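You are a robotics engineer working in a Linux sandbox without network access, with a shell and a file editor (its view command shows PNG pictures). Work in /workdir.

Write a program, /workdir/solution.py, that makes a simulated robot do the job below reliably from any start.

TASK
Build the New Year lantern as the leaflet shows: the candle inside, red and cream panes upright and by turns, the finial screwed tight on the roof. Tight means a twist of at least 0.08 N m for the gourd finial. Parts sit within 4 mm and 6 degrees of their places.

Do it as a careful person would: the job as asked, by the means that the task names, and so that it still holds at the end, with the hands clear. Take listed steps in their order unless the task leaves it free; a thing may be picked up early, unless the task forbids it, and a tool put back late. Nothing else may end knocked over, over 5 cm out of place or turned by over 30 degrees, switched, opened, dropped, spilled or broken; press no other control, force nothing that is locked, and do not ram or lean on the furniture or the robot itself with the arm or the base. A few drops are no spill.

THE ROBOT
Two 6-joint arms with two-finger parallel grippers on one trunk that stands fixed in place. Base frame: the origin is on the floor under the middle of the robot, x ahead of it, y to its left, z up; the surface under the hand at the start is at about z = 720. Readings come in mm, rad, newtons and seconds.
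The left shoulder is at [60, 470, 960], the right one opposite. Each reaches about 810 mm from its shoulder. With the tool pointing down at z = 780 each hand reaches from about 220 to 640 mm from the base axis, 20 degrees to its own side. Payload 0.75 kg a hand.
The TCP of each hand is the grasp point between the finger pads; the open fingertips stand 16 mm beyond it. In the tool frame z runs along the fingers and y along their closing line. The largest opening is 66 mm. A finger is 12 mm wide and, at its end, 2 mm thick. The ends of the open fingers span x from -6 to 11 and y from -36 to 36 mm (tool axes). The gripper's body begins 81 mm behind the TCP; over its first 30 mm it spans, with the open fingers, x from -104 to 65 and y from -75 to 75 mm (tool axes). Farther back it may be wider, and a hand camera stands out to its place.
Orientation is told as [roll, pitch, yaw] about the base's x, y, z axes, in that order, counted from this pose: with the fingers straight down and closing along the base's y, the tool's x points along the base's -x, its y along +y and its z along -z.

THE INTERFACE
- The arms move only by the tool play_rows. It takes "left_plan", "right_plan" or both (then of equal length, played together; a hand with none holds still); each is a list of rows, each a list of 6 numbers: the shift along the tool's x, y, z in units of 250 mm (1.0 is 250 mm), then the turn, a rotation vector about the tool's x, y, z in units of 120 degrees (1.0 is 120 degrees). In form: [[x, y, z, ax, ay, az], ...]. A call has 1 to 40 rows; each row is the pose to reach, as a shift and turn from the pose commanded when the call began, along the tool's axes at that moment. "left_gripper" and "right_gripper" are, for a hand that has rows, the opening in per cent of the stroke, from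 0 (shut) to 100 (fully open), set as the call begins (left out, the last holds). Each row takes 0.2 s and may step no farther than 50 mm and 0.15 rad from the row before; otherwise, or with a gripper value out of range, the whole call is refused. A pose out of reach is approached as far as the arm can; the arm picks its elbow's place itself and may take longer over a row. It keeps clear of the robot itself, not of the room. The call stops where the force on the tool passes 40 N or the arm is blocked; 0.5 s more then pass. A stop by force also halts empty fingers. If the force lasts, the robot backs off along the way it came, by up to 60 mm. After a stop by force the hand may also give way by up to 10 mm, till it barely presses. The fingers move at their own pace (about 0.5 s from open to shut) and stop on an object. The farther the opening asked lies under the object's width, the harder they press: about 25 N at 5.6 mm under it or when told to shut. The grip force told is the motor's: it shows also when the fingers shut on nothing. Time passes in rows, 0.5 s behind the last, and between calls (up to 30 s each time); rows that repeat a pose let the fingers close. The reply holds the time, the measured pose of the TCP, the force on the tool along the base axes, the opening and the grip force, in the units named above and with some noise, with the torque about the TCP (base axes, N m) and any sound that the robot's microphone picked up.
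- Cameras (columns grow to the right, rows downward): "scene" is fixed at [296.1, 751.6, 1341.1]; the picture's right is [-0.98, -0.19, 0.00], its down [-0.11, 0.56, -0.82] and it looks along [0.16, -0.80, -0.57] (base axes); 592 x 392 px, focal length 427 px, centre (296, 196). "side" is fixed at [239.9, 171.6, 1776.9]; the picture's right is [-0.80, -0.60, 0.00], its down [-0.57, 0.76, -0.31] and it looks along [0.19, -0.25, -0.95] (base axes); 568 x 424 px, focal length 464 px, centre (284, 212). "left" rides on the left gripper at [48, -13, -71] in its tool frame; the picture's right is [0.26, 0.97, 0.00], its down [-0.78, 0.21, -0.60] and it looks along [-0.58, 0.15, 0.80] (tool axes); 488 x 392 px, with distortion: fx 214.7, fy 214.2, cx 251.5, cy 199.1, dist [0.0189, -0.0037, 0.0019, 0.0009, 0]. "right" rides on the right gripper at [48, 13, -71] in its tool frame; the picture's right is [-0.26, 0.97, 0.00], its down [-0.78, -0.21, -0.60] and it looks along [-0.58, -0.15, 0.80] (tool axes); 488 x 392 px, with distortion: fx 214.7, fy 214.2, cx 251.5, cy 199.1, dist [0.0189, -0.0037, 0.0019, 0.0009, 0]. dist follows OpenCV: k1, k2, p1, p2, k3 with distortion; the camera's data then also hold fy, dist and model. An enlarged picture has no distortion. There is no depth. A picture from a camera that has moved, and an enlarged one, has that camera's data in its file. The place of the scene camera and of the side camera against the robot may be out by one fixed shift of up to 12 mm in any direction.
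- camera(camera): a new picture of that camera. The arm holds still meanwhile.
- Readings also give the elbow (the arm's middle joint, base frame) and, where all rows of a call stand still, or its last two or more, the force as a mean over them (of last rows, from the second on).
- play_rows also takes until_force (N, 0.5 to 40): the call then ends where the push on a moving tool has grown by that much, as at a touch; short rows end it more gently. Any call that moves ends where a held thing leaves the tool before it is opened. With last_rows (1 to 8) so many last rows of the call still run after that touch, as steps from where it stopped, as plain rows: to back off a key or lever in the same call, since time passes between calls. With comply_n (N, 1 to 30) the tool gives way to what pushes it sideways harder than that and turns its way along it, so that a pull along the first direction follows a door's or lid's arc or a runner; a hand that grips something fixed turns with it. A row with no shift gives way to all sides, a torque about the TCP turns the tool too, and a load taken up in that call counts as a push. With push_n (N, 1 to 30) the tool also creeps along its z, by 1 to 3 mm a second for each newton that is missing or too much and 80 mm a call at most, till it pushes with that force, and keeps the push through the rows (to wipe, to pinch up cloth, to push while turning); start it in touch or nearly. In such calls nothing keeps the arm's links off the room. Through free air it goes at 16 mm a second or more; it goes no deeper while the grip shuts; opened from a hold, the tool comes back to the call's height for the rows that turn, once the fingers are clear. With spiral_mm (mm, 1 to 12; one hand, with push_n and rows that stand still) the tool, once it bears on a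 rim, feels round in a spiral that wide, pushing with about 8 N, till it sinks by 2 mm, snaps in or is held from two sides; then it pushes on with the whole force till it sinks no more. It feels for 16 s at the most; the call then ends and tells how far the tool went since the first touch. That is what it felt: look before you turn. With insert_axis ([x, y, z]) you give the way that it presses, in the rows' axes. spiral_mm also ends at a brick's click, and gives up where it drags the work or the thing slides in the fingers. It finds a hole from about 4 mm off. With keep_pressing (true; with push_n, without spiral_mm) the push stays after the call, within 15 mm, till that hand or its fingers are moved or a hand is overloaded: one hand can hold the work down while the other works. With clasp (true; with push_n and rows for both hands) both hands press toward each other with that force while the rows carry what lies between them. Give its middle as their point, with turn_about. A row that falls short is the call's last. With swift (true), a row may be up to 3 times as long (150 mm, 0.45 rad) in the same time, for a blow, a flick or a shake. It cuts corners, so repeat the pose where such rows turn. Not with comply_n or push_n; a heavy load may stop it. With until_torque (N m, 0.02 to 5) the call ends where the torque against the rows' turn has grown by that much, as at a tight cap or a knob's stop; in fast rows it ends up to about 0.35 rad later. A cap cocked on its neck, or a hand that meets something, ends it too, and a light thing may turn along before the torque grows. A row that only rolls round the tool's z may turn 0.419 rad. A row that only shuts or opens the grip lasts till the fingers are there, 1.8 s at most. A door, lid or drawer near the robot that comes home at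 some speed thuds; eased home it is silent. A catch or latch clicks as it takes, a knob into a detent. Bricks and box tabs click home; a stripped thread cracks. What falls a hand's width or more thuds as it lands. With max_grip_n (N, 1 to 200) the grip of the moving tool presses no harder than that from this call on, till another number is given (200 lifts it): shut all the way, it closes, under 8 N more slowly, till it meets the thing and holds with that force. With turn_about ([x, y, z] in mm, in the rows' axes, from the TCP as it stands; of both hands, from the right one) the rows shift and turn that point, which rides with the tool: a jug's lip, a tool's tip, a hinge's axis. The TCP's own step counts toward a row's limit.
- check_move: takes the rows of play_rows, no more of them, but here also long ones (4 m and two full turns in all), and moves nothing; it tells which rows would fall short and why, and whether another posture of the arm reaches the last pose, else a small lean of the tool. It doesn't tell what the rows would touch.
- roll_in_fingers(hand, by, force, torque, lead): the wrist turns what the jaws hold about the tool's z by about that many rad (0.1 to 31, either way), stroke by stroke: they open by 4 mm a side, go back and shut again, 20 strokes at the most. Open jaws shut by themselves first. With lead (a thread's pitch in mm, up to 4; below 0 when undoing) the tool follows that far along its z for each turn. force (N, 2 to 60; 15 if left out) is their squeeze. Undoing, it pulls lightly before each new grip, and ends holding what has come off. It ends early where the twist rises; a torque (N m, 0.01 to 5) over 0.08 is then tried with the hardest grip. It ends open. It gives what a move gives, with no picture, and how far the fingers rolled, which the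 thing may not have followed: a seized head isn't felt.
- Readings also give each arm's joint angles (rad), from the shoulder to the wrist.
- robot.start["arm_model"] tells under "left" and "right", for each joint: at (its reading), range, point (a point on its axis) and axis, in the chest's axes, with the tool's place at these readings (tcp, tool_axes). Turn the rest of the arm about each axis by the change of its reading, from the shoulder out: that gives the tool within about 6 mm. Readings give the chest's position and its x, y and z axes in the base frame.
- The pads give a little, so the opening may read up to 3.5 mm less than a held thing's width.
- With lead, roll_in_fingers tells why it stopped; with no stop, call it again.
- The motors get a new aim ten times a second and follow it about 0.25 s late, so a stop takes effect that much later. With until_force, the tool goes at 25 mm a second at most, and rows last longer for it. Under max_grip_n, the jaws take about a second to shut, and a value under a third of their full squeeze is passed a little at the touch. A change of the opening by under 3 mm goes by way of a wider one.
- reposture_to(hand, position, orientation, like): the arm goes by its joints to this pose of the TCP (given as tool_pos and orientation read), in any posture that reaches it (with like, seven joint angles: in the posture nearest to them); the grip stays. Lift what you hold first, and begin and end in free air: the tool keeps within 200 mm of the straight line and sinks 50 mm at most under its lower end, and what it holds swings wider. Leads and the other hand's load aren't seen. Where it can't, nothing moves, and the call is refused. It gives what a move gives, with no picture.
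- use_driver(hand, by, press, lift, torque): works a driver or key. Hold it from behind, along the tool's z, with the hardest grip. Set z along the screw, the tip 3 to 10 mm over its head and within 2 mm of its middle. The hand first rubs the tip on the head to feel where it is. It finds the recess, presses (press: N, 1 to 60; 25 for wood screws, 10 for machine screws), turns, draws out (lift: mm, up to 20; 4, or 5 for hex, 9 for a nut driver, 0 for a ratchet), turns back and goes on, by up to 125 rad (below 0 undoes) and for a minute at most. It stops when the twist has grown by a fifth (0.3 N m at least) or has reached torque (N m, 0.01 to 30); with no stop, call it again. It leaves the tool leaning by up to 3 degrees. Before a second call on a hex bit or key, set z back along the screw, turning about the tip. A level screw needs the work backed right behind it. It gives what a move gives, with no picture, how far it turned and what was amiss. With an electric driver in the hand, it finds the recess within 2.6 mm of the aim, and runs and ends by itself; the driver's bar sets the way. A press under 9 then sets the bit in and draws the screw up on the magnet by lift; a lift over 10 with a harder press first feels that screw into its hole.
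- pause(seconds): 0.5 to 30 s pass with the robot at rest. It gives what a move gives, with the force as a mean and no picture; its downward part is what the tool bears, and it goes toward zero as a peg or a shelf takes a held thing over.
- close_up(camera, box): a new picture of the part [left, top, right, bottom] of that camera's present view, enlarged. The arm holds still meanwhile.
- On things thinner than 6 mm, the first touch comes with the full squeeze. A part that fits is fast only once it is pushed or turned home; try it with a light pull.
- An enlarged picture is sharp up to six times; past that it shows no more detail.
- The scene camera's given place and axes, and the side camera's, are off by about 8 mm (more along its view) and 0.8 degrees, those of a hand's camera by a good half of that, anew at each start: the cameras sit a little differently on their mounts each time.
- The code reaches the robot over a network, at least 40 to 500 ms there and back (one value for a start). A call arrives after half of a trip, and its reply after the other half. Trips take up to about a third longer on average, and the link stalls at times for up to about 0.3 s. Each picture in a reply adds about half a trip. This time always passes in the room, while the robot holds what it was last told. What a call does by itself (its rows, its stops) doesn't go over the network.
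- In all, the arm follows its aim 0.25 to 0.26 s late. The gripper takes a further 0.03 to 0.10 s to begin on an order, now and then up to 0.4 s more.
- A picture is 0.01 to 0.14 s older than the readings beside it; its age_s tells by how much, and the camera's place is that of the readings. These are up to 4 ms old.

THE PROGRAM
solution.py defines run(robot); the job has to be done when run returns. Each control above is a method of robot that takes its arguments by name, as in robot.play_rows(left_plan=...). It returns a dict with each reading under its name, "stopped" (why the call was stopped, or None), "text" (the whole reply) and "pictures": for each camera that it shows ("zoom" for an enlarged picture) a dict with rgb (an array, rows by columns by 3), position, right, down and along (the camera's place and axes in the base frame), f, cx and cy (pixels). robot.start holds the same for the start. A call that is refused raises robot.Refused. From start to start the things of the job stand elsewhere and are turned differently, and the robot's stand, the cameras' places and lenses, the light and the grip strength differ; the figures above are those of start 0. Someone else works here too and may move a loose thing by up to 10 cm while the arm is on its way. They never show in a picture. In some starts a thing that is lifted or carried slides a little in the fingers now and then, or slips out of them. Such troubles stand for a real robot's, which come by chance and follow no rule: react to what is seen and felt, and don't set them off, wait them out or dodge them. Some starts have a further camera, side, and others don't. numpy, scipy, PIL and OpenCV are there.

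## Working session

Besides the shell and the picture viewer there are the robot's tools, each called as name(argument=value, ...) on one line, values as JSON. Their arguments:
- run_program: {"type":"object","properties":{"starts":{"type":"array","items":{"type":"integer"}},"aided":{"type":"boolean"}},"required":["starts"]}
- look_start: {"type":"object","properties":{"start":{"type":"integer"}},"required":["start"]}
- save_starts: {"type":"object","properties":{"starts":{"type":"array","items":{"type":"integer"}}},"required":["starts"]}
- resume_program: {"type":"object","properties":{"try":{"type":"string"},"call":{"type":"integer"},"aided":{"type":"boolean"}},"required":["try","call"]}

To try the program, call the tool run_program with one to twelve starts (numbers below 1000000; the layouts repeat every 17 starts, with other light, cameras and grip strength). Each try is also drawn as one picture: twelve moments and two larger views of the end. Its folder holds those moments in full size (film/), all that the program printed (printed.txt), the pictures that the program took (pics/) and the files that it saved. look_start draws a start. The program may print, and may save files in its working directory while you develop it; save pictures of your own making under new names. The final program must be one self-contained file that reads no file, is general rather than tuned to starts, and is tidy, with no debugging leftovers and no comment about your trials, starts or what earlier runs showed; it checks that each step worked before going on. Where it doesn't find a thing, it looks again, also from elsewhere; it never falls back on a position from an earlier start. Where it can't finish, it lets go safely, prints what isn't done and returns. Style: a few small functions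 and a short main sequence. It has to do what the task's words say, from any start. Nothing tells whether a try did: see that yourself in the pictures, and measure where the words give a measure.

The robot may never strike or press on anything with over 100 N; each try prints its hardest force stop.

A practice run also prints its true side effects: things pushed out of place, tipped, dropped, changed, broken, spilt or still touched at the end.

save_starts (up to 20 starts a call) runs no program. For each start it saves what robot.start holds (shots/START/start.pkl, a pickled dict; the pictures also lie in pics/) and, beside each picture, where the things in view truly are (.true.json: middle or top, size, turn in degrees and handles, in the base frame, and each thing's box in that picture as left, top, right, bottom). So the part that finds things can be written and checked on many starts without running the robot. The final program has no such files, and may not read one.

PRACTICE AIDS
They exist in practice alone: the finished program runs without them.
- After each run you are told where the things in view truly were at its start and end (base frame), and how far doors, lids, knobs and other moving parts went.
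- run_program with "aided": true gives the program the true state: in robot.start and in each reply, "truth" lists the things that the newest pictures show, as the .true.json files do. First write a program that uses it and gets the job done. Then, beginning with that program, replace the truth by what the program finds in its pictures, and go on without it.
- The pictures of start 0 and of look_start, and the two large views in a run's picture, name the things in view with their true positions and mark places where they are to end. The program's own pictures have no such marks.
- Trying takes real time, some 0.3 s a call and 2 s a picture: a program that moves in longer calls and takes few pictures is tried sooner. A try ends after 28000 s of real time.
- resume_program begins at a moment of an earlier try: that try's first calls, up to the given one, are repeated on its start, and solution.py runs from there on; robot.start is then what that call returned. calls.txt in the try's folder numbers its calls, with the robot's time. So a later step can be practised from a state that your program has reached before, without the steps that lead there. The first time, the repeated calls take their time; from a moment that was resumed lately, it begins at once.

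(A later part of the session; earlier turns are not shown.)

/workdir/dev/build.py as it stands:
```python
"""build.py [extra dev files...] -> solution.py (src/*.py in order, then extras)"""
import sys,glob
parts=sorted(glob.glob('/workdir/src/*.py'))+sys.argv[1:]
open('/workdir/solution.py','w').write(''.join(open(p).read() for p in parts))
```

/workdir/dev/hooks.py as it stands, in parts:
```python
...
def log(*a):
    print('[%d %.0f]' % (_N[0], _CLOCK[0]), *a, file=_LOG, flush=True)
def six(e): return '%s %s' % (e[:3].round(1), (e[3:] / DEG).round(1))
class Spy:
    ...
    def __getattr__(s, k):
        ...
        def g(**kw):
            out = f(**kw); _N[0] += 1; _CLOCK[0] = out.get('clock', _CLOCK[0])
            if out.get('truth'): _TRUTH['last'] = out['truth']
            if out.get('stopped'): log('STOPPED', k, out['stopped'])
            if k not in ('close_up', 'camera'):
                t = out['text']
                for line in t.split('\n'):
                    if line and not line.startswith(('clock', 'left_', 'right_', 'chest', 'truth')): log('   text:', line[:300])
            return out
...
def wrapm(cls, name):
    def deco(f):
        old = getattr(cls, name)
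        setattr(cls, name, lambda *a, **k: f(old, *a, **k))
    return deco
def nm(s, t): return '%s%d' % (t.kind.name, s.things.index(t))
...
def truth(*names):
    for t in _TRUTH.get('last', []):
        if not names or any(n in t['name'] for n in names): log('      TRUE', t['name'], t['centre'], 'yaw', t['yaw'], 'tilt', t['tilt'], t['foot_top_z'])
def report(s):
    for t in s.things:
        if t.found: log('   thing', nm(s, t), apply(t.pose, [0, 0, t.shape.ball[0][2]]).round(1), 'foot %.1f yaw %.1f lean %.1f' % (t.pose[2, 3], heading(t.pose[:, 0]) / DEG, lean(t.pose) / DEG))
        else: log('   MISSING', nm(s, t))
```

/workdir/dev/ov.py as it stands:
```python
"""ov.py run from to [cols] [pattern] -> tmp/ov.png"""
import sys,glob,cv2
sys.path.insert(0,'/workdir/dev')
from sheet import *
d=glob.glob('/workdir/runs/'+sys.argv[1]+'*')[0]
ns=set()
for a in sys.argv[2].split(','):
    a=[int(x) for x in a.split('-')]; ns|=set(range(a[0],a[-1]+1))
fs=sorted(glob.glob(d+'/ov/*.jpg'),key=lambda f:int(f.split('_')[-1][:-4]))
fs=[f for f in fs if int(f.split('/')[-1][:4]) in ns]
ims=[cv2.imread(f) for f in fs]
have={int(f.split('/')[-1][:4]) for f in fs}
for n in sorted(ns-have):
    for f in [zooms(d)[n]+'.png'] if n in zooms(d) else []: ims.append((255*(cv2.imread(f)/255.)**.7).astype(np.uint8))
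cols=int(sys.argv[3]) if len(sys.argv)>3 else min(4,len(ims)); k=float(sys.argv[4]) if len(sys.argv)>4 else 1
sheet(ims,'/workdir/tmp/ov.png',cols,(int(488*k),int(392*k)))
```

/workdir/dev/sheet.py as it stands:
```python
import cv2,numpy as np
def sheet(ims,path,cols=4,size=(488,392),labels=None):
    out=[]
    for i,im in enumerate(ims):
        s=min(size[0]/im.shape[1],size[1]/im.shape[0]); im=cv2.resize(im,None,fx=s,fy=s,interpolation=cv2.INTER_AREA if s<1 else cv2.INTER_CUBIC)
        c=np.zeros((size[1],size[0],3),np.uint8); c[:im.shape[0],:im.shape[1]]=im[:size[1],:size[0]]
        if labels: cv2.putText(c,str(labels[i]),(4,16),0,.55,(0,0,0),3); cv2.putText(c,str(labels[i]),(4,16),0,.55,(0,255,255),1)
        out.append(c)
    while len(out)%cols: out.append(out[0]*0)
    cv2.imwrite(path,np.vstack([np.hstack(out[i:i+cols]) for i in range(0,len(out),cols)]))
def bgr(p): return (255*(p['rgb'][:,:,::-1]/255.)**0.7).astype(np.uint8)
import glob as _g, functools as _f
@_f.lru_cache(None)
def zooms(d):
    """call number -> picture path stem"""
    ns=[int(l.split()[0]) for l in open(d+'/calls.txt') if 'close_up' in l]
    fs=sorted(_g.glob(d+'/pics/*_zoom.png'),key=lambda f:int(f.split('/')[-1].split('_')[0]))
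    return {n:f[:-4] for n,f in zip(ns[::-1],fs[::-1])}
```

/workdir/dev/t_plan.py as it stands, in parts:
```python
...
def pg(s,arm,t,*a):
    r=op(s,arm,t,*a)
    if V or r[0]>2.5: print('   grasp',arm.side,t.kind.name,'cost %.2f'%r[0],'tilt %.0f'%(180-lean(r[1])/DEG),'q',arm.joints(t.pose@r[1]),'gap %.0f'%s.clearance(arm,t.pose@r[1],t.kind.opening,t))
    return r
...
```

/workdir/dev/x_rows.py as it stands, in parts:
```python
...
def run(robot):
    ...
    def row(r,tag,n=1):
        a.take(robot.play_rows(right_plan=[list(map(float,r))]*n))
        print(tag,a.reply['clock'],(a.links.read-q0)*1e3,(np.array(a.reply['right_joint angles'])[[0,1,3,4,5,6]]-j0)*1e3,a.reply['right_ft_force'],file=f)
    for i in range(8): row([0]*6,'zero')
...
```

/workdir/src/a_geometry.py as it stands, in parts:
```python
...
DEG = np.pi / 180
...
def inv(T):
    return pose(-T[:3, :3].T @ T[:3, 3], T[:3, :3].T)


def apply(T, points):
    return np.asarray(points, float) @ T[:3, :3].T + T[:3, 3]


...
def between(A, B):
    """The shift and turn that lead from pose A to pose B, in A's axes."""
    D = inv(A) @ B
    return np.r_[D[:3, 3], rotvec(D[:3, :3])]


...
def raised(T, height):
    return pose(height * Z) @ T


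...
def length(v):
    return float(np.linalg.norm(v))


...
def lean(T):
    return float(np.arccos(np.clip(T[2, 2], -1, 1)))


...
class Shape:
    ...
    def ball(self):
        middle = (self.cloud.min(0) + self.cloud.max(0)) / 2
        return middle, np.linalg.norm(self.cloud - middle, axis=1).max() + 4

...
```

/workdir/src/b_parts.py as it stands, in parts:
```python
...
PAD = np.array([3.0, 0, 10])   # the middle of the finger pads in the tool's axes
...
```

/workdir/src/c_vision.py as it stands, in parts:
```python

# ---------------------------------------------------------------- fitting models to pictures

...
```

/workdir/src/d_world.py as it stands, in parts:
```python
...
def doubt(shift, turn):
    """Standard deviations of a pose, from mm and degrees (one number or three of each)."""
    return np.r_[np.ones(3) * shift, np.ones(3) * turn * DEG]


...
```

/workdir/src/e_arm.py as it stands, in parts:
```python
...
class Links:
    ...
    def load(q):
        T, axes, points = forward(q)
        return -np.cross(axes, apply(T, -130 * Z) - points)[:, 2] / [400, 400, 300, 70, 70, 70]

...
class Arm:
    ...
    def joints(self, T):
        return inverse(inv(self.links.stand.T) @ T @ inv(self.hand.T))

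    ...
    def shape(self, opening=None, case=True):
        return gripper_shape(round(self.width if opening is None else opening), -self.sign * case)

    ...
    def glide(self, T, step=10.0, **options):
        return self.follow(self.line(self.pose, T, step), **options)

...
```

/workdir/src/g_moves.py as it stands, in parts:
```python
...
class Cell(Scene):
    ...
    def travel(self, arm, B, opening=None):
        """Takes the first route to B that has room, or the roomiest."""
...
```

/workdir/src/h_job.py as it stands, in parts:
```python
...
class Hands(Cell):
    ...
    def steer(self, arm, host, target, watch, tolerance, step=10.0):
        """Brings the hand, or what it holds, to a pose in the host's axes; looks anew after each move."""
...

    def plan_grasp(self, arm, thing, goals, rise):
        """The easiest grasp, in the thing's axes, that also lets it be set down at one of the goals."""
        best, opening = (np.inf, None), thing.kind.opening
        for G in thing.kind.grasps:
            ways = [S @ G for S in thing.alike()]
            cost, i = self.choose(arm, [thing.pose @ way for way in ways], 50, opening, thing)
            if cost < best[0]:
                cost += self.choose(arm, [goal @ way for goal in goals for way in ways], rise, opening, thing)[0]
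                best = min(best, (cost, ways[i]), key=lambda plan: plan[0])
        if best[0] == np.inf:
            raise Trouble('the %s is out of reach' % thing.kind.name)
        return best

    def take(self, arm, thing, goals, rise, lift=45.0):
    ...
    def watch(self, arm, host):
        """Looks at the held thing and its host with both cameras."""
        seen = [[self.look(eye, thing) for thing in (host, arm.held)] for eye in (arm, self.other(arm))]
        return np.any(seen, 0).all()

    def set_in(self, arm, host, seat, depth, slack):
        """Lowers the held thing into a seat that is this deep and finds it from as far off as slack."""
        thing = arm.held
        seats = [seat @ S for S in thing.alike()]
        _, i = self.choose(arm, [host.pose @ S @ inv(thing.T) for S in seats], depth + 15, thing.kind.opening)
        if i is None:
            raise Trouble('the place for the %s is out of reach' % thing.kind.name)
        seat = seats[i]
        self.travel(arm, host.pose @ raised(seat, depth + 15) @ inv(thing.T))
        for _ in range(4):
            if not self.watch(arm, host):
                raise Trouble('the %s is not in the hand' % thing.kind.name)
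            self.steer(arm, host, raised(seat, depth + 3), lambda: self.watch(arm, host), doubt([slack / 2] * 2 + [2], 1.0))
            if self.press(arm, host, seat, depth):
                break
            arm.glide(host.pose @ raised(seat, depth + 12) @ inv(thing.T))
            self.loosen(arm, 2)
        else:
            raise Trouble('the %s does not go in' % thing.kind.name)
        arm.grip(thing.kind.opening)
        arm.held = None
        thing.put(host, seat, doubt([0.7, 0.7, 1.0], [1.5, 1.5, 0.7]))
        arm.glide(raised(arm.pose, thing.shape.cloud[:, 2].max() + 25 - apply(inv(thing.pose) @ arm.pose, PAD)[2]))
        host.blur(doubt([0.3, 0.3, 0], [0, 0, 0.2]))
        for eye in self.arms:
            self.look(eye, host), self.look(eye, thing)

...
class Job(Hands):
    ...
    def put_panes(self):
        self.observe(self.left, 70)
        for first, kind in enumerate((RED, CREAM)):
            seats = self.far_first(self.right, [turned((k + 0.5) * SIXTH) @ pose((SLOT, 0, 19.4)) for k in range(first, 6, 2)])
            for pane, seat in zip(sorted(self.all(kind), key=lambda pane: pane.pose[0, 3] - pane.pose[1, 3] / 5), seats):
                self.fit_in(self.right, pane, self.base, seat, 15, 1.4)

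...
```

```bash
cd /workdir; python3 - <<'E'
p='src/h_job.py'; s=open(p).read()
s=s.replace("def set_in(self, arm, host, seat, depth, slack):","def set_in(self, arm, host, seat, depth, slack, rise):")
s=s.replace("for S in seats], depth + 15, thing.kind.opening)","for S in seats], rise, thing.kind.opening)")
s=s.replace("""        self.travel(arm, host.pose @ raised(seat, depth + 15) @ inv(thing.T))
""","""        self.travel(arm, host.pose @ raised(seat, rise) @ inv(thing.T))
        if rise > depth + 15 and self.watch(arm, host):
            self.steer(arm, host, raised(seat, rise - 5), lambda: self.watch(arm, host), doubt([2, 2, 4], 1.5))
            arm.glide(host.pose @ raised(seat, depth + 15) @ inv(thing.T))
""")
s=s.replace("""seat, depth, slack):
        self.take(arm, thing, [host.pose @ seat], depth + 15)
        self.set_in(arm, host, seat, depth, slack)""","""seat, depth, slack, rise=None):
        rise = rise or depth + 15
        self.take(arm, thing, [host.pose @ seat], rise)
        self.set_in(arm, host, seat, depth, slack, rise)""")
s=s.replace("seat, 15, 1.4)","seat, 15, 1.4, 160)")
open(p,'w').write(s)
E
python3 dev/t_plan.py -v 0 2>&1 | cut -c1-150 | sed -n '/put_panes/,$p'
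```

```text
put_panes
      travel left [ 199.  111. 1001.] rows 18 q [-1.21 -0.05  1.97  0.03  0.59 -0.04] cpu 0.0
   grasp right red pane cost 1.85 tilt 0 q [ 0.46  0.62  1.54  0.    0.98 -1.11] gap 19
      travel right [ 442. -280.  884.] rows 26 q [ 0.46  0.55  1.5   0.    1.1  -1.11] cpu 0.0
      travel right [ 303.   -6. 1015.] rows 21 q [ 1.09  0.84  0.56  0.    1.74 -1.53] cpu 0.0
   grasp right red pane cost 0.62 tilt 0 q [ 0.28  0.54  1.68  0.    0.92 -1.3 ] gap 19
      travel right [ 442. -362.  884.] rows 31 q [ 0.28  0.46  1.63  0.    1.05 -1.3 ] cpu 0.1
      travel right [ 214.  -57. 1015.] rows 26 q [ 1.21  0.48  1.14  0.    1.52 -0.36] cpu 0.0
   grasp right red pane cost 0.61 tilt 0 q [ 0.06  0.66  1.47  0.    1.01 -1.51] gap 23
      travel right [ 501. -444.  884.] rows 34 q [ 0.06  0.59  1.42  0.    1.12 -1.51] cpu 0.1
      travel right [ 308. -111. 1015.] rows 39 q [ 0.97  0.46  1.17 -0.    1.51  0.44] cpu 0.1
   grasp right cream pane cost 0.88 tilt 12 q [-0.05  0.51  1.74  0.27  0.91 -1.78] gap 25
      travel right [ 442. -446.  884.] rows 31 q [-0.05  0.43  1.7   0.24  1.04 -1.74] cpu 0.0
      travel right [ 245.   -7. 1016.] rows 44 q [ 1.25  0.58  1.01 -0.14  1.4   0.73] cpu 0.1
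   grasp right cream pane cost 0.71 tilt 0 q [ 0.41  0.76  1.31  0.    1.08 -1.16] gap 25
      travel right [ 495. -280.  884.] rows 36 q [ 0.41  0.7   1.25  0.    1.19 -1.16] cpu 0.2
      travel right [ 336.  -57. 1015.] rows 29 q [ 0.98  0.7   0.8   0.    1.64 -0.59] cpu 0.1
   grasp right cream pane cost 0.78 tilt 0 q [ 0.24  0.68  1.44  0.    1.02 -1.33] gap 25
      travel right [ 495. -362.  884.] rows 30 q [ 0.24  0.61  1.39  0.    1.14 -1.33] cpu 0.1
      travel right [ 242. -111. 1015.] rows 35 q [ 1.1   0.35  1.33  0.    1.46 -1.52] cpu 0.1
put_crown
      travel right [ 162. -257. 1018.] rows 32 q [ 1.18 -0.76  2.43 -0.12  0.64  0.16] cpu 0.0
   grasp left crown cost 0.64 tilt 22 q [-0.4   1.    1.25 -0.09  0.52  0.2 ] gap 25
      travel left [577. 241. 786.] rows 27 q [-0.4   0.93  1.25 -0.08  0.58  0.18] cpu 0.0
      travel left [214. -63. 920.] rows 35 q [-1.25  0.7   1.17 -0.15  0.91  0.4 ] cpu 0.2
put_roof
      travel left [ 184.  148. 1038.] rows 27 q [-1.22 -0.31  2.15  0.06  0.46 -0.07] cpu 0.0
   grasp right roof cost 0.05 tilt 15 q [ 0.19  0.96  1.11 -0.    0.81  0.02] gap 25
      travel right [ 616. -365.  841.] rows 41 q [ 0.19  0.89  1.08 -0.    0.91  0.02] cpu 0.0
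      travel right [275. -60. 974.] rows 36 q [ 1.07  0.41  1.41  0.04  1.07 -0.17] cpu 0.1
0 ok rows 2711 cpu 4
```

```bash
cd /workdir; cat >> dev/hooks.py <<'E'
def dump(s):
    F = s.known.frames; ix = lambda f: None if f is None else F.index(f)
    st = dict(P=s.known.P, start=_START[0], n=_N[0], extra={k: v for k, v in s.__dict__.items() if isinstance(v, (int, float, str, np.ndarray))},
              frames=[dict(errors=f.errors, read=f.read) if isinstance(f, Links) else dict(T=f.T, parent=ix(f.parent)) for f in F],
              things=[(t.found, t.rack is not None) for t in s.things],
              arms=[dict(sag=a.sag, play=a.play, command=a.command, told=a.told, width=a.width, held=ix(a.held), reply={k: v for k, v in a.reply.items() if k != 'pictures'}) for a in s.arms])
    pickle.dump(st, open('state_%d.pkl' % _N[0], 'wb')); log('STATE saved', _N[0])
_START = [None]
def restore(robot, path):
    st = pickle.load(open(path, 'rb')); robot.start = _START[0] = st['start']; s = Job(robot); F = s.known.frames; _N[0] = st['n']
    s.known.P = st['P']; s.__dict__.update(st['extra'])
    for f, d in zip(F, st['frames']):
        f.__dict__.update(d)
        if 'parent' in d: f.parent = None if d['parent'] is None else F[d['parent']]
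    for t, (found, rack) in zip(s.things, st['things']): t.found, t.rack = found, t.kind.rack if rack else None
    for a, d in zip(s.arms, st['arms']):
        a.__dict__.update(d); a.held = None if d['held'] is None else F[d['held']]
    return s
def fresh(robot):
    st = dict(robot.start); st['pictures'] = {k: dict(v, rgb=v['rgb'][:8, :8]) for k, v in st['pictures'].items()}; _START[0] = st
    return Job(robot)
@wrapm(Hands, 'steer')
def _(old, s, arm, host, target, watch, *a, **k):
    moving = arm.held or arm.hand
    def w():
        m0 = between(host.pose @ target, moving.pose); ok = watch(); log('   steer', arm.side[0], nm(s, host), ok, 'before', six(m0), 'after', six(between(host.pose @ target, moving.pose))); return ok
    r = old(s, arm, host, target, w, *a, **k); log('  steered', r); return r
@wrapm(Arm, 'grip')
def _(old, a, o, **k):
    T = a.pose; r = old(a, o, **k); log('  grip', a.side[0], o, 'width', a.width, 'force', a.reply[a.side + '_finger_force'], 'moved', six(between(T, a.pose))); return r
@wrapm(Hands, 'lift')
def _(old, s, arm, thing, h):
    r = old(s, arm, thing, h); log('  lifted', nm(s, thing), r, 'pad in thing', apply(inv(thing.T), PAD), 'lean %.1f' % (lean(thing.pose) / DEG)); return r
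@wrapm(Hands, 'press')
def _(old, s, arm, host, seat, depth):
    r = old(s, arm, host, seat, depth); log('  pressed', r, six(between(host.pose @ seat, arm.held.pose)), 'force', arm.reply[arm.side + '_ft_force']); return r
@wrapm(Hands, 'plan_grasp')
def _(old, s, arm, t, *a):
    r = old(s, arm, t, *a); log('  plan', arm.side[0], nm(s, t), 'cost %.2f' % r[0], 'tilt %.0f' % (180 - lean(r[1]) / DEG), 'q', arm.joints(t.pose @ r[1])); return r
@wrapm(Job, 'fit_in')
def _(old, s, arm, thing, host, seat, *a, **k):
    log('FIT', nm(s, thing)); r = old(s, arm, thing, host, seat, *a, **k)
    log('FITTED', nm(s, thing), 'at', apply(thing.pose, [0, 0, thing.shape.ball[0][2]]), 'in host', thing.T[:3, 3], 'off %.1f' % length((thing.T - seat)[:2, 3]), 'lean %.1f' % (lean(thing.T) / DEG))
    near(apply(thing.pose, thing.shape.ball[0])); truth('base'); dump(s); return r
def near(p):
    t = min(_TRUTH.get('last', []), key=lambda t: length(p - t['centre']), default=None)
    if t: log('      TRUE', t['name'], t['centre'], 'yaw', t['yaw'], 'tilt', t['tilt'], t['foot_top_z'])
def steps(job, names):
    import traceback
    try:
        for name in names:
            log('STEP', name); getattr(job, name)(); dump(job)
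    except Exception as e:
        log('FAILED', traceback.format_exc()); print('FAILED', name, repr(e))
    report(job)
E
cat > dev/x_main.py <<'E'

def run(robot):
    steps(fresh(Spy(robot)), ['get_ready', 'draw_base_near', 'put_candle', 'put_posts', 'put_panes', 'put_crown', 'put_roof'])
E
sed -i "s/if line and not line.startswith/if line and 'joints allow' not in line and not line.startswith/" dev/hooks.py
python3 dev/build.py dev/hooks.py dev/x_main.py
```

```text
(no output)
```

run_program(starts=[0,5], aided=true)

```text
start 0: the program ran to its end; ended at 469 s after 380 calls; force stops 0; side effects: none; picture: runs/011_start0/film.png
truly, at the start (base frame, mm): lantern base middle [535.0, -50.0, 739.0], turned -90.0 degrees; lantern post middle [450.0, 365.0, 798.0], turned -90.0 degrees; lantern post middle [450.0, 325.0, 798.0], turned -90.0 degrees; lantern post middle [450.0, 285.0, 798.0], turned -90.0 degrees; lantern post middle [450.0, 245.0, 798.0], turned -90.0 degrees; lantern post middle [450.0, 205.0, 798.0], turned -90.0 degrees; lantern post middle [450.0, 165.0, 798.0], turned -90.0 degrees; lantern crown middle [605.0, 295.0, 742.0], turned -90.0 degrees; battery candle middle [520.0, 170.0, 761.0], turned -90.0 degrees; red lantern pane middle [442.0, -283.0, 787.0], turned -90.0 degrees; cream lantern pane middle [442.0, -447.0, 787.0], turned -90.0 degrees; red lantern pane middle [442.0, -365.0, 787.0], turned -90.0 degrees; cream lantern pane middle [495.0, -283.0, 787.0], turned -90.0 degrees; red lantern pane middle [501.0, -447.0, 787.0], turned -90.0 degrees; cream lantern pane middle [495.0, -365.0, 787.0], turned -90.0 degrees; lantern roof middle [616.0, -365.0, 765.0], turned -90.0 degrees
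truly, at the end (base frame, mm): lantern base middle [277.0, -63.0, 739.0], turned -90.0 degrees; lantern post middle [217.0, -28.0, 813.0], turned -135.0 degrees; lantern post middle [338.0, -29.0, 813.0], turned 166.0 degrees; lantern post middle [216.0, -98.0, 813.0], turned 136.0 degrees; lantern post middle [338.0, -98.0, 813.0], turned 165.0 degrees; lantern post middle [450.0, 205.0, 798.0], turned -74.0 degrees; lantern post middle [277.0, -133.0, 813.0], turned -164.0 degrees; lantern crown middle [605.0, 295.0, 742.0], turned -90.0 degrees; battery candle middle [277.0, -64.0, 776.0], turned -60.0 degrees; red lantern pane middle [442.0, -283.0, 787.0], turned -90.0 degrees; cream lantern pane middle [442.0, -447.0, 787.0], turned -90.0 degrees; red lantern pane middle [442.0, -365.0, 787.0], turned -90.0 degrees; cream lantern pane middle [495.0, -283.0, 787.0], turned -90.0 degrees; red lantern pane middle [501.0, -447.0, 787.0], turned -90.0 degrees; cream lantern pane middle [495.0, -365.0, 787.0], turned -90.0 degrees; lantern roof middle [616.0, -365.0, 765.0], turned -90.0 degrees
FAILED put_posts Trouble('the post was not found')

start 5: the program ran to its end; ended at 531 s after 317 calls; force stops 0; side effects: none; picture: runs/011_start5/film.png
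truly, at the start (base frame, mm): lantern base middle [334.0, 12.0, 739.0], turned 84.0 degrees; lantern post middle [450.0, 415.0, 798.0], turned -90.0 degrees; lantern post middle [450.0, 375.0, 798.0], turned -90.0 degrees; lantern post middle [450.0, 335.0, 798.0], turned -90.0 degrees; lantern post middle [450.0, 295.0, 798.0], turned -90.0 degrees; lantern post middle [450.0, 255.0, 798.0], turned -90.0 degrees; lantern post middle [450.0, 215.0, 798.0], turned -90.0 degrees; lantern crown middle [605.0, 345.0, 742.0], turned -90.0 degrees; battery candle middle [520.0, 220.0, 761.0], turned -90.0 degrees; red lantern pane middle [442.0, -233.0, 787.0], turned -90.0 degrees; cream lantern pane middle [442.0, -397.0, 787.0], turned -90.0 degrees; red lantern pane middle [442.0, -315.0, 787.0], turned -90.0 degrees; cream lantern pane middle [495.0, -233.0, 787.0], turned -90.0 degrees; red lantern pane middle [495.0, -397.0, 787.0], turned -90.0 degrees; cream lantern pane middle [495.0, -315.0, 787.0], turned -90.0 degrees; lantern roof middle [623.0, -354.0, 765.0], turned -85.0 degrees
truly, at the end (base frame, mm): lantern base middle [275.0, -63.0, 739.0], turned 84.0 degrees; lantern post middle [219.0, -22.0, 813.0], turned -125.0 degrees; lantern post middle [339.0, -34.0, 813.0], turned 159.0 degrees; lantern post middle [211.0, -91.0, 813.0], turned 96.0 degrees; lantern post middle [332.0, -104.0, 813.0], turned 160.0 degrees; lantern post middle [268.0, -133.0, 813.0], turned 159.0 degrees; lantern post middle [458.0, 207.0, 798.0], turned -76.0 degrees; lantern crown middle [605.0, 345.0, 742.0], turned -90.0 degrees; battery candle middle [275.0, -64.0, 776.0], turned -50.0 degrees; red lantern pane middle [442.0, -233.0, 787.0], turned -90.0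 degrees; cream lantern pane middle [442.0, -397.0, 787.0], turned -90.0 degrees; red lantern pane middle [442.0, -315.0, 787.0], turned -90.0 degrees; cream lantern pane middle [495.0, -233.0, 787.0], turned -90.0 degrees; red lantern pane middle [495.0, -397.0, 787.0], turned -90.0 degrees; cream lantern pane middle [495.0, -315.0, 787.0], turned -90.0 degrees; lantern roof middle [623.0, -354.0, 765.0], turned -85.0 degrees
FAILED put_posts Trouble('the post was not found')
```

```bash
cd /workdir; grep -nE "STEP|FIT|TRUE|confirm|pressed|lifted|grip|plan|text|STOP" runs/011_start0/log.txt | cut -c1-170 | sed -n 1,95p
```

```text
1:[0 0] STEP get_ready
8:[9 17]   confirm base [530.  -47.5 720. ] True 0.80 [528.53 -32.43 720.08]
16:[16 34]   confirm cream pane [ 445.  -442.5  725. ] True 0.83 [ 448.82 -442.42  725.62]
17:[17 34]   confirm cream pane [ 495. -360.  725.] True 0.73 [ 499.02 -360.14  725.19]
18:[18 34]   confirm red pane [ 445. -360.  725.] True 0.90 [ 447.26 -360.4   724.77]
19:[19 34]   confirm cream pane [ 495.  -277.5  725. ] True 0.78 [ 497.7  -278.61  725.  ]
20:[20 34]   confirm red pane [ 445.  -277.5  725. ] True 0.84 [ 445.89 -278.77  725.27]
21:[21 34]   confirm red pane [ 507.5 -442.5  725. ] True 0.85 [ 500.67 -441.35  724.89]
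24:[24 40]   confirm roof [ 620.  -357.5  725. ] True 0.72 [ 619.1  -358.03  725.53]
34:[34 64]   confirm post [455. 330. 726.] True 0.63 [449.01 330.46 727.3 ]
35:[35 64]   confirm post [490.  372.5 726. ] False 0.37 
38:[38 67]   confirm post [455. 290. 726.] True 0.62 [448.84 290.46 728.01]
39:[39 67]   confirm post [460. 375. 726.] True 0.58 [447.9  372.22 726.96]
42:[42 71]   confirm post [445.  172.5 726. ] True 0.76 [441.07 175.38 728.14]
43:[43 71]   confirm post [417.5 205.  726. ] False 0.27 
46:[46 76]   confirm post [465. 250. 726.] True 0.55 [447.63 251.33 726.77]
47:[47 76]   confirm post [415.  357.5 726. ] False 0.32 
48:[48 76]   confirm post [335. 575. 726.] True 0.59 [332.73 571.61 725.44]
52:[51 81]   confirm crown [595.  302.5 733. ] True 0.75 [597.44 303.28 729.87]
53:[52 81]   confirm candle [512.5 180.  725. ] True 0.60 [515.31 176.01 722.41]
56:[53 86] STEP draw_base_near
57:[53 86]   plan r base0 cost 0.45 tilt 25 q [ 0.65  1.17  0.88 -0.08  0.66  0.17]
67:[62 102]   grip r 0 width 13.3 force 25.0 moved [-0.6 -0.2  0.1] [-0. -0.  0.]
69:[64 104]   lifted base0 True pad in thing [  3.7  -60.62  28.99] lean 0.1
70:[67 114]   grip r 28 width 27.4 force 0.0 moved [-0.2  0.  -0. ] [ 0. -0. -0.]
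74:[70 120] STEP put_candle
76:[71 124] FIT candle1
77:[71 124]   plan l candle1 cost 0.60 tilt 20 q [-0.44  1.12  0.92 -0.38  1.17  1.81]
83:[76 137]   grip l 0 width 36.6 force 25.0 moved [ 0.2 -0.8  0.3] [0.2 0.1 0.1]
85:[78 140]   lifted candle1 True pad in thing [ 0.06 -0.   38.58] lean 0.6
117:[110 164]   pressed True [-1.  -0.9  1.8] [-0.3  0.2 -0.3] force [-0.7, 2.5, 12.2]
118:[111 165]   grip l 58 width 58.5 force 0.0 moved [ 4.7 -0.4  6.6] [-0.3  1.  -0.5]
123:[116 168] FITTED candle1 at [276.38 -60.43 777.58] in host [-0.16 -0.67 21.29] off 0.7 lean 0.1
124:[116 168]       TRUE battery candle [277.0, -64.0, 776.0] yaw -60.0 tilt 0 [740.0, 813.0]
125:[116 168]       TRUE lantern base [277.0, -63.0, 739.0] yaw -90.0 tilt 0 [720.0, 758.0]
128:[116 168] STEP put_posts
129:[116 168] FIT post5
130:[116 168]   plan l post5 cost 0.44 tilt 30 q [-0.81  0.59  1.67  0.67  0.6  -1.32]
138:[123 183]   grip l 0 width 11.1 force 24.8 moved [ 0.1  0.2 -0.2] [-0.  -0.  -0.1]
140:[125 185]   lifted post5 True pad in thing [  0.05   0.07 113.31] lean 0.2
167:[152 205]   pressed True [ 3.5 -0.1  0.7] [-0.  -0.4  0.1] force [2.0, -4.9, 7.8]
168:[153 206]   grip l 25 width 25.2 force 0.2 moved [ 3.5 -0.   3.2] [-0.   0.2 -0.1]
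172:[157 209] FITTED post5 at [ 276.72 -128.91  813.96] in host [-35.32 -60.74  21.86] off 0.3 lean 0.4
173:[157 209]       TRUE lantern post [277.0, -133.0, 813.0] yaw -164.0 tilt 0 [741.0, 885.0]
174:[157 209]       TRUE lantern base [277.0, -63.0, 739.0] yaw -90.0 tilt 0 [720.0, 758.0]
176:[157 209] FIT post6
177:[157 209]   plan l post6 cost 0.57 tilt 25 q [-0.73  0.62  1.6   0.59  0.94 -1.88]
185:[164 223]   grip l 0 width 11.1 force 24.7 moved [-0.4 -0.1  0. ] [ 0.1 -0.1 -0.1]
187:[166 226]   lifted post6 True pad in thing [ -0.58  -0.45 113.02] lean 0.4
214:[193 246]   pressed True [2.5 1.7 0.1] [ 0.2 -0.2 -0. ] force [3.9, -7.9, 9.7]
215:[194 248]   grip l 25 width 25.2 force 0.1 moved [4.2 0.2 3.5] [0.  0.3 0.1]
220:[199 251] FITTED post6 at [336.63 -92.97 813.61] in host [ 34.96 -60.58  21.61] off 0.1 lean 0.2
221:[199 251]       TRUE lantern post [338.0, -98.0, 813.0] yaw 165.0 tilt 0 [741.0, 885.0]
222:[199 251]       TRUE lantern base [277.0, -63.0, 739.0] yaw -90.0 tilt 0 [720.0, 758.0]
224:[199 251] FIT post3
225:[199 251]   plan l post3 cost 0.71 tilt 25 q [-0.65  0.55  1.72  0.61  0.86 -1.85]
233:[206 264]   grip l 0 width 11.1 force 24.7 moved [-0.5 -0.   0.1] [ 0.1 -0.  -0.1]
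235:[208 267]   lifted post3 True pad in thing [ -0.65  -0.45 113.91] lean 0.2
267:[241 295]   pressed True [1.4 0.9 0.8] [ 0.2 -0.4 -0.1] force [-0.5, 1.2, 7.2]
268:[242 296]   grip l 25 width 25.2 force 0.0 moved [ 2.7 -0.2  4.1] [ 0.1  0.4 -0. ]
273:[247 300] FITTED post3 at [216.18 -94.72 814.24] in host [-69.5    0.21  22.02] off 0.5 lean 0.1
274:[247 300]       TRUE lantern post [216.0, -98.0, 813.0] yaw 136.0 tilt 0 [741.0, 885.0]
275:[247 300]       TRUE lantern base [277.0, -63.0, 739.0] yaw -90.0 tilt 0 [720.0, 758.0]
277:[247 300] FIT post2
278:[247 300]   plan l post2 cost 0.51 tilt 25 q [-0.56  0.49  1.81  0.64  0.79 -1.8 ]
286:[254 314]   grip l 0 width 11.1 force 25.1 moved [0.  0.1 0.2] [ 0.  0. -0.]
288:[256 317]   lifted post2 True pad in thing [ -0.36  -0.19 111.85] lean 0.2
325:[293 343]   pressed True [2.5 1.9 0.4] [ 0.3 -0.4  0.1] force [1.7, -3.6, 8.2]
326:[294 344]   grip l 25 width 25.2 force 0.1 moved [2.2 0.2 2.7] [-0.1  0.3  0. ]
331:[299 347] FITTED post2 at [336.23 -24.05 813.38] in host [69.51 -0.32 21.63] off 0.6 lean 0.2
332:[299 347]       TRUE lantern post [338.0, -29.0, 813.0] yaw 166.0 tilt 0 [741.0, 885.0]
333:[299 347]       TRUE lantern base [277.0, -63.0, 739.0] yaw -90.0 tilt 0 [720.0, 758.0]
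335:[299 347] FIT post4
336:[299 347]   plan l post4 cost 0.70 tilt 25 q [-0.08  0.4   1.96 -0.66  0.58  1.5 ]
344:[306 361]   grip l 0 width 11.1 force 25.1 moved [-0.5 -0.2 -0.1] [-0.  -0.1  0.6]
346:[308 364]   lifted post4 True pad in thing [ -0.17   0.65 113.27] lean 0.8
373:[335 386]   pressed True [ 1.4 -1.6  0.6] [-0.4 -0.2  0.3] force [0.7, 0.2, 8.7]
374:[336 387]   grip l 25 width 25.2 force 0.1 moved [ 2.3 -0.6  3.2] [0.2 0.3 0.3]
379:[341 390] FITTED post4 at [215.8  -25.12 813.83] in host [-34.58  60.76  21.63] off 0.4 lean 0.1
380:[341 390]       TRUE lantern post [217.0, -28.0, 813.0] yaw -135.0 tilt 0 [741.0, 885.0]
381:[341 390]       TRUE lantern base [277.0, -63.0, 739.0] yaw -90.0 tilt 0 [720.0, 758.0]
383:[341 390] FIT post7
384:[341 390]   plan l post7 cost 0.51 tilt 25 q [ 0.09  0.15  2.32  0.76  0.54 -1.58]
397:[355 422]   confirm post [302.5 645.  726. ] False 0.53 
398:[356 422]   confirm post [295.  627.5 726. ] False 0.53 
399:[357 422]   confirm post [315.  647.5 726. ] False 0.48 
400:[358 422]   confirm post [320.  627.5 726. ] False 0.48 
425:    log('STEP', name); getattr(job, name)(); dump(job)
434:    log('FIT', nm(s, thing)); r = old(s, arm, thing, host, seat, *a, **k)
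```

```bash
cd /workdir; sed -n 129,172p runs/011_start0/log.txt | cut -c1-190; python3 - <<'E'
import glob,os
fs=sorted(glob.glob('/workdir/runs/011_start0/ov/*.jpg'),key=lambda f:int(f.split('_')[-1][:-4]))
t0=os.path.getmtime(fs[0]); print([(int(f.split('/')[-1][:4]),round(os.path.getmtime(f)-t0)) for f in fs[::1] if 116<=int(f.split('/')[-1][:4])<=170])
E
```

```text
[116 168] FIT post5
[116 168]   plan l post5 cost 0.44 tilt 30 q [-0.81  0.59  1.67  0.67  0.6  -1.32]
[117 176]   travel l [439. 178. 908.] err [ 0.3 -0.6 -0.4] [ 0.2  0.  -0. ] q [-0.8   0.47  1.62  0.51  0.69 -1.17] cpu 0.1
[118 176]     measure l post5 score 0.76 amount 128 f 531 moved [ 1.6 -3.3 -1.9] [ 0.8  0.2 -0. ] sd [2.1 2.2 2. ] [0.9 0.9 0.3]
[120 179]     measure l post5 score 0.82 amount 168 f 323 moved [ 0.1 -0.3 -2.1] [-0.1  0.5 -0. ] sd [1.1 0.6 0.9] [0.2 0.5 0.3]
[120 179]    steer l post5 True before [ 0.6  1.8 -0.5] [-0.1  0.  -0. ] after [ 0.3  1.7 -2.5] [-0.2 -0.4 -0. ]
[122 181]     measure l post5 score 0.82 amount 171 f 328 moved [ 0.2 -0.1 -0.2] [-0.  0. -0.] sd [0.7 0.3 0.5] [0.2 0.4 0.3]
[122 181]    steer l post5 True before [ 0.1  0.  -0.1] [ 0.1  0.1 -0.2] after [-0.   0.1 -0.3] [ 0.   0.1 -0.2]
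[122 181]   steered True
[123 183]   grip l 0 width 11.1 force 24.8 moved [ 0.1  0.2 -0.2] [-0.  -0.  -0.1]
[125 185]     measure l post5 score 0.82 amount 173 f 279 moved [ 1.2  0.1 -0.3] [ 0.1 -0.6 -0.2] sd [6.1 2.  1.6] [1.  3.  1.4]
[125 185]   lifted post5 True pad in thing [  0.05   0.07 113.31] lean 0.2
[126 190]   travel l [ 276. -127.  897.] err [0.6 0.9 1.5] [0.  0.2 0. ] q [-1.2   0.93  0.87 -0.11  0.78  0.12] cpu 0.1
[127 190]     measure l base0 score 0.76 amount 307 f 636 moved [ 0.1 -0.   0.4] [ 0.1 -0.   0. ] sd [0.8 0.9 0.8] [0.2 0.2 0.2]
[128 190]     measure l post5 score 0.79 amount 174 f 318 moved [-0.2 -0.1  0.2] [-0.  -0.1 -0.1] sd [1.7 0.6 0.6] [0.3 0.9 1.2]
[129 190]     measure r base0 score 0.76 amount 1749 f 744 moved [-0.2 -0.1 -0.3] [-0.  0.  0.] sd [0.6 0.4 0.7] [0.1 0.1 0.1]
[130 190]     measure r post5 score 0.69 amount 179 f 689 moved [ 1.  -0.1 -0.5] [-0.   0.1  0.2] sd [0.6 0.7 0.8] [0.2 0.3 1.2]
[132 193]     measure l base0 score 0.78 amount 367 f 604 moved [ 0.1  0.2 -0.3] [-0. -0.  0.] sd [0.3 0.3 0.6] [0.1 0.1 0.1]
[133 193]     measure l post5 score 0.76 amount 174 f 327 moved [-0.2 -0.1  0.2] [-0.   0.  -0.1] sd [0.4 0.3 0.4] [0.2 0.2 1.2]
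[134 193]     measure r base0 score 0.76 amount 1722 f 744 moved [ 0.   0.1 -0.3] [ 0.  0. -0.] sd [0.6 0.4 0.7] [0.1 0.1 0.1]
[135 193]     measure r post5 score 0.68 amount 174 f 701 moved [ 0.5 -0.1  0. ] [ 0.  -0.   0.2] sd [0.4 0.6 0.6] [0.2 0.2 1.1]
[135 193]    steer l base0 True before [0.3 0.9 1.4] [ 0.1 -0.1  0.2] after [0.4 1.5 1.4] [ 0.2 -0.1  0.3]
[137 195]     measure l base0 score 0.77 amount 424 f 591 moved [-0.  -0.1 -0.1] [-0.1 -0.  -0. ] sd [0.2 0.2 0.5] [0.1 0.1 0.1]
[138 195]     measure l post5 score 0.76 amount 174 f 328 moved [-0.1 -0.   0.2] [ 0.  -0.  -0.2] sd [0.3 0.2 0.3] [0.1 0.2 1.1]
[139 195]     measure r base0 score 0.76 amount 1723 f 744 moved [ 0.  -0.  -0.1] [0. 0. 0.] sd [0.6 0.3 0.7] [0.1 0.1 0.1]
[140 195]     measure r post5 score 0.57 amount 169 f 707 moved [ 0.4 -0.1  0.1] [-0.  -0.   0.1] sd [0.4 0.6 0.6] [0.2 0.2 1.1]
[140 195]    steer l base0 True before [-2.   0.3 -2. ] [ 0.1  0.3 -0.1] after [-1.4  0.7 -1.8] [ 0.2  0.2 -0.2]
[142 198]     measure l base0 score 0.78 amount 347 f 612 moved [ 0.2 -0.  -0.1] [-0. -0. -0.] sd [0.2 0.2 0.5] [0.1 0.1 0.1]
[143 198]     measure l post5 score 0.76 amount 174 f 329 moved [-0.1 -0.1  0.1] [-0.  -0.  -0.1] sd [0.3 0.2 0.3] [0.1 0.2 1.1]
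[144 198]     measure r base0 score 0.76 amount 1734 f 744 moved [ 0.1  0.  -0.2] [ 0.  0. -0.] sd [0.6 0.3 0.7] [0.1 0.1 0.1]
[145 198]     measure r post5 score 0.66 amount 170 f 704 moved [ 0.5 -0.2  0.2] [ 0.  -0.1  0.1] sd [0.4 0.6 0.6] [0.2 0.1 1.1]
[145 198]    steer l base0 True before [0.5 1.1 2.6] [ 0.1 -0.2  0.3] after [0.8 1.9 2.5] [ 0.2 -0.3  0.3]
[147 200]     measure l base0 score 0.77 amount 401 f 608 moved [ 0.2 -0.1  0. ] [-0.1 -0.   0. ] sd [0.2 0.2 0.5] [0.1 0.1 0.1]
[148 200]     measure l post5 score 0.76 amount 174 f 329 moved [-0.1 -0.1  0.1] [-0.   0.  -0.1] sd [0.3 0.2 0.3] [0.1 0.1 1.1]
[149 200]     measure r base0 score 0.76 amount 1720 f 744 moved [ 0.1  0.  -0.2] [-0.  0. -0.] sd [0.6 0.3 0.7] [0.1 0.1 0.1]
[150 200]     measure r post5 score 0.64 amount 171 f 707 moved [ 0.4 -0.1  0.1] [ 0.  -0.1  0.1] sd [0.4 0.6 0.6] [0.1 0.1 1.1]
[150 200]    steer l base0 True before [-1.   0.  -0.5] [ 0.1  0.1 -0.1] after [-0.8  0.8 -0.3] [ 0.2  0.1 -0.2]
[150 200]   steered True
[152 205]   pressed True [ 3.5 -0.1  0.7] [-0.  -0.4  0.1] force [2.0, -4.9, 7.8]
[153 206]   grip l 25 width 25.2 force 0.2 moved [ 3.5 -0.   3.2] [-0.   0.2 -0.1]
[155 209]     measure l post5 score 0.70 amount 127 f 553 moved [-0.2 -0.3  1.8] [-0.3 -0.2 -0. ] sd [0.9 0.9 1.2] [1.5 1.5 0.7]
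[156 209]     measure r base0 score 0.76 amount 1670 f 739 moved [ 0.2  0.1 -0.3] [0. 0. 0.] sd [0.7 0.5 0.7] [0.1 0.1 0.2]
[157 209]     measure r post5 score 0.74 amount 204 f 727 moved [ 0.3 -0.2 -0.5] [ 0.  -0.1  0. ] sd [0.8 0.7 0.9] [0.2 0.4 0.7]
[157 209] FITTED post5 at [ 276.72 -128.91  813.96] in host [-35.32 -60.74  21.86] off 0.3 lean 0.4
[(116, 319), (118, 333), (120, 340), (122, 343), (125, 355), (127, 368), (128, 370), (129, 371), (130, 373), (132, 379), (133, 381), (134, 382), (135, 383), (137, 389), (138, 390), (139, 391), (140, 393), (142, 399), (143, 401), (144, 403), (145, 405), (147, 411), (148, 413), (149, 415), (150, 417), (155, 437), (156, 438), (157, 439), (159, 450), (161, 458), (163, 463), (166, 475), (168, 490), (169, 492), (170, 493)]
```

```bash
cd /workdir; python3 dev/ov.py 011_start0 34,48,118,120,125,127-130,148-151,155-157
```

```text
(no output)
```

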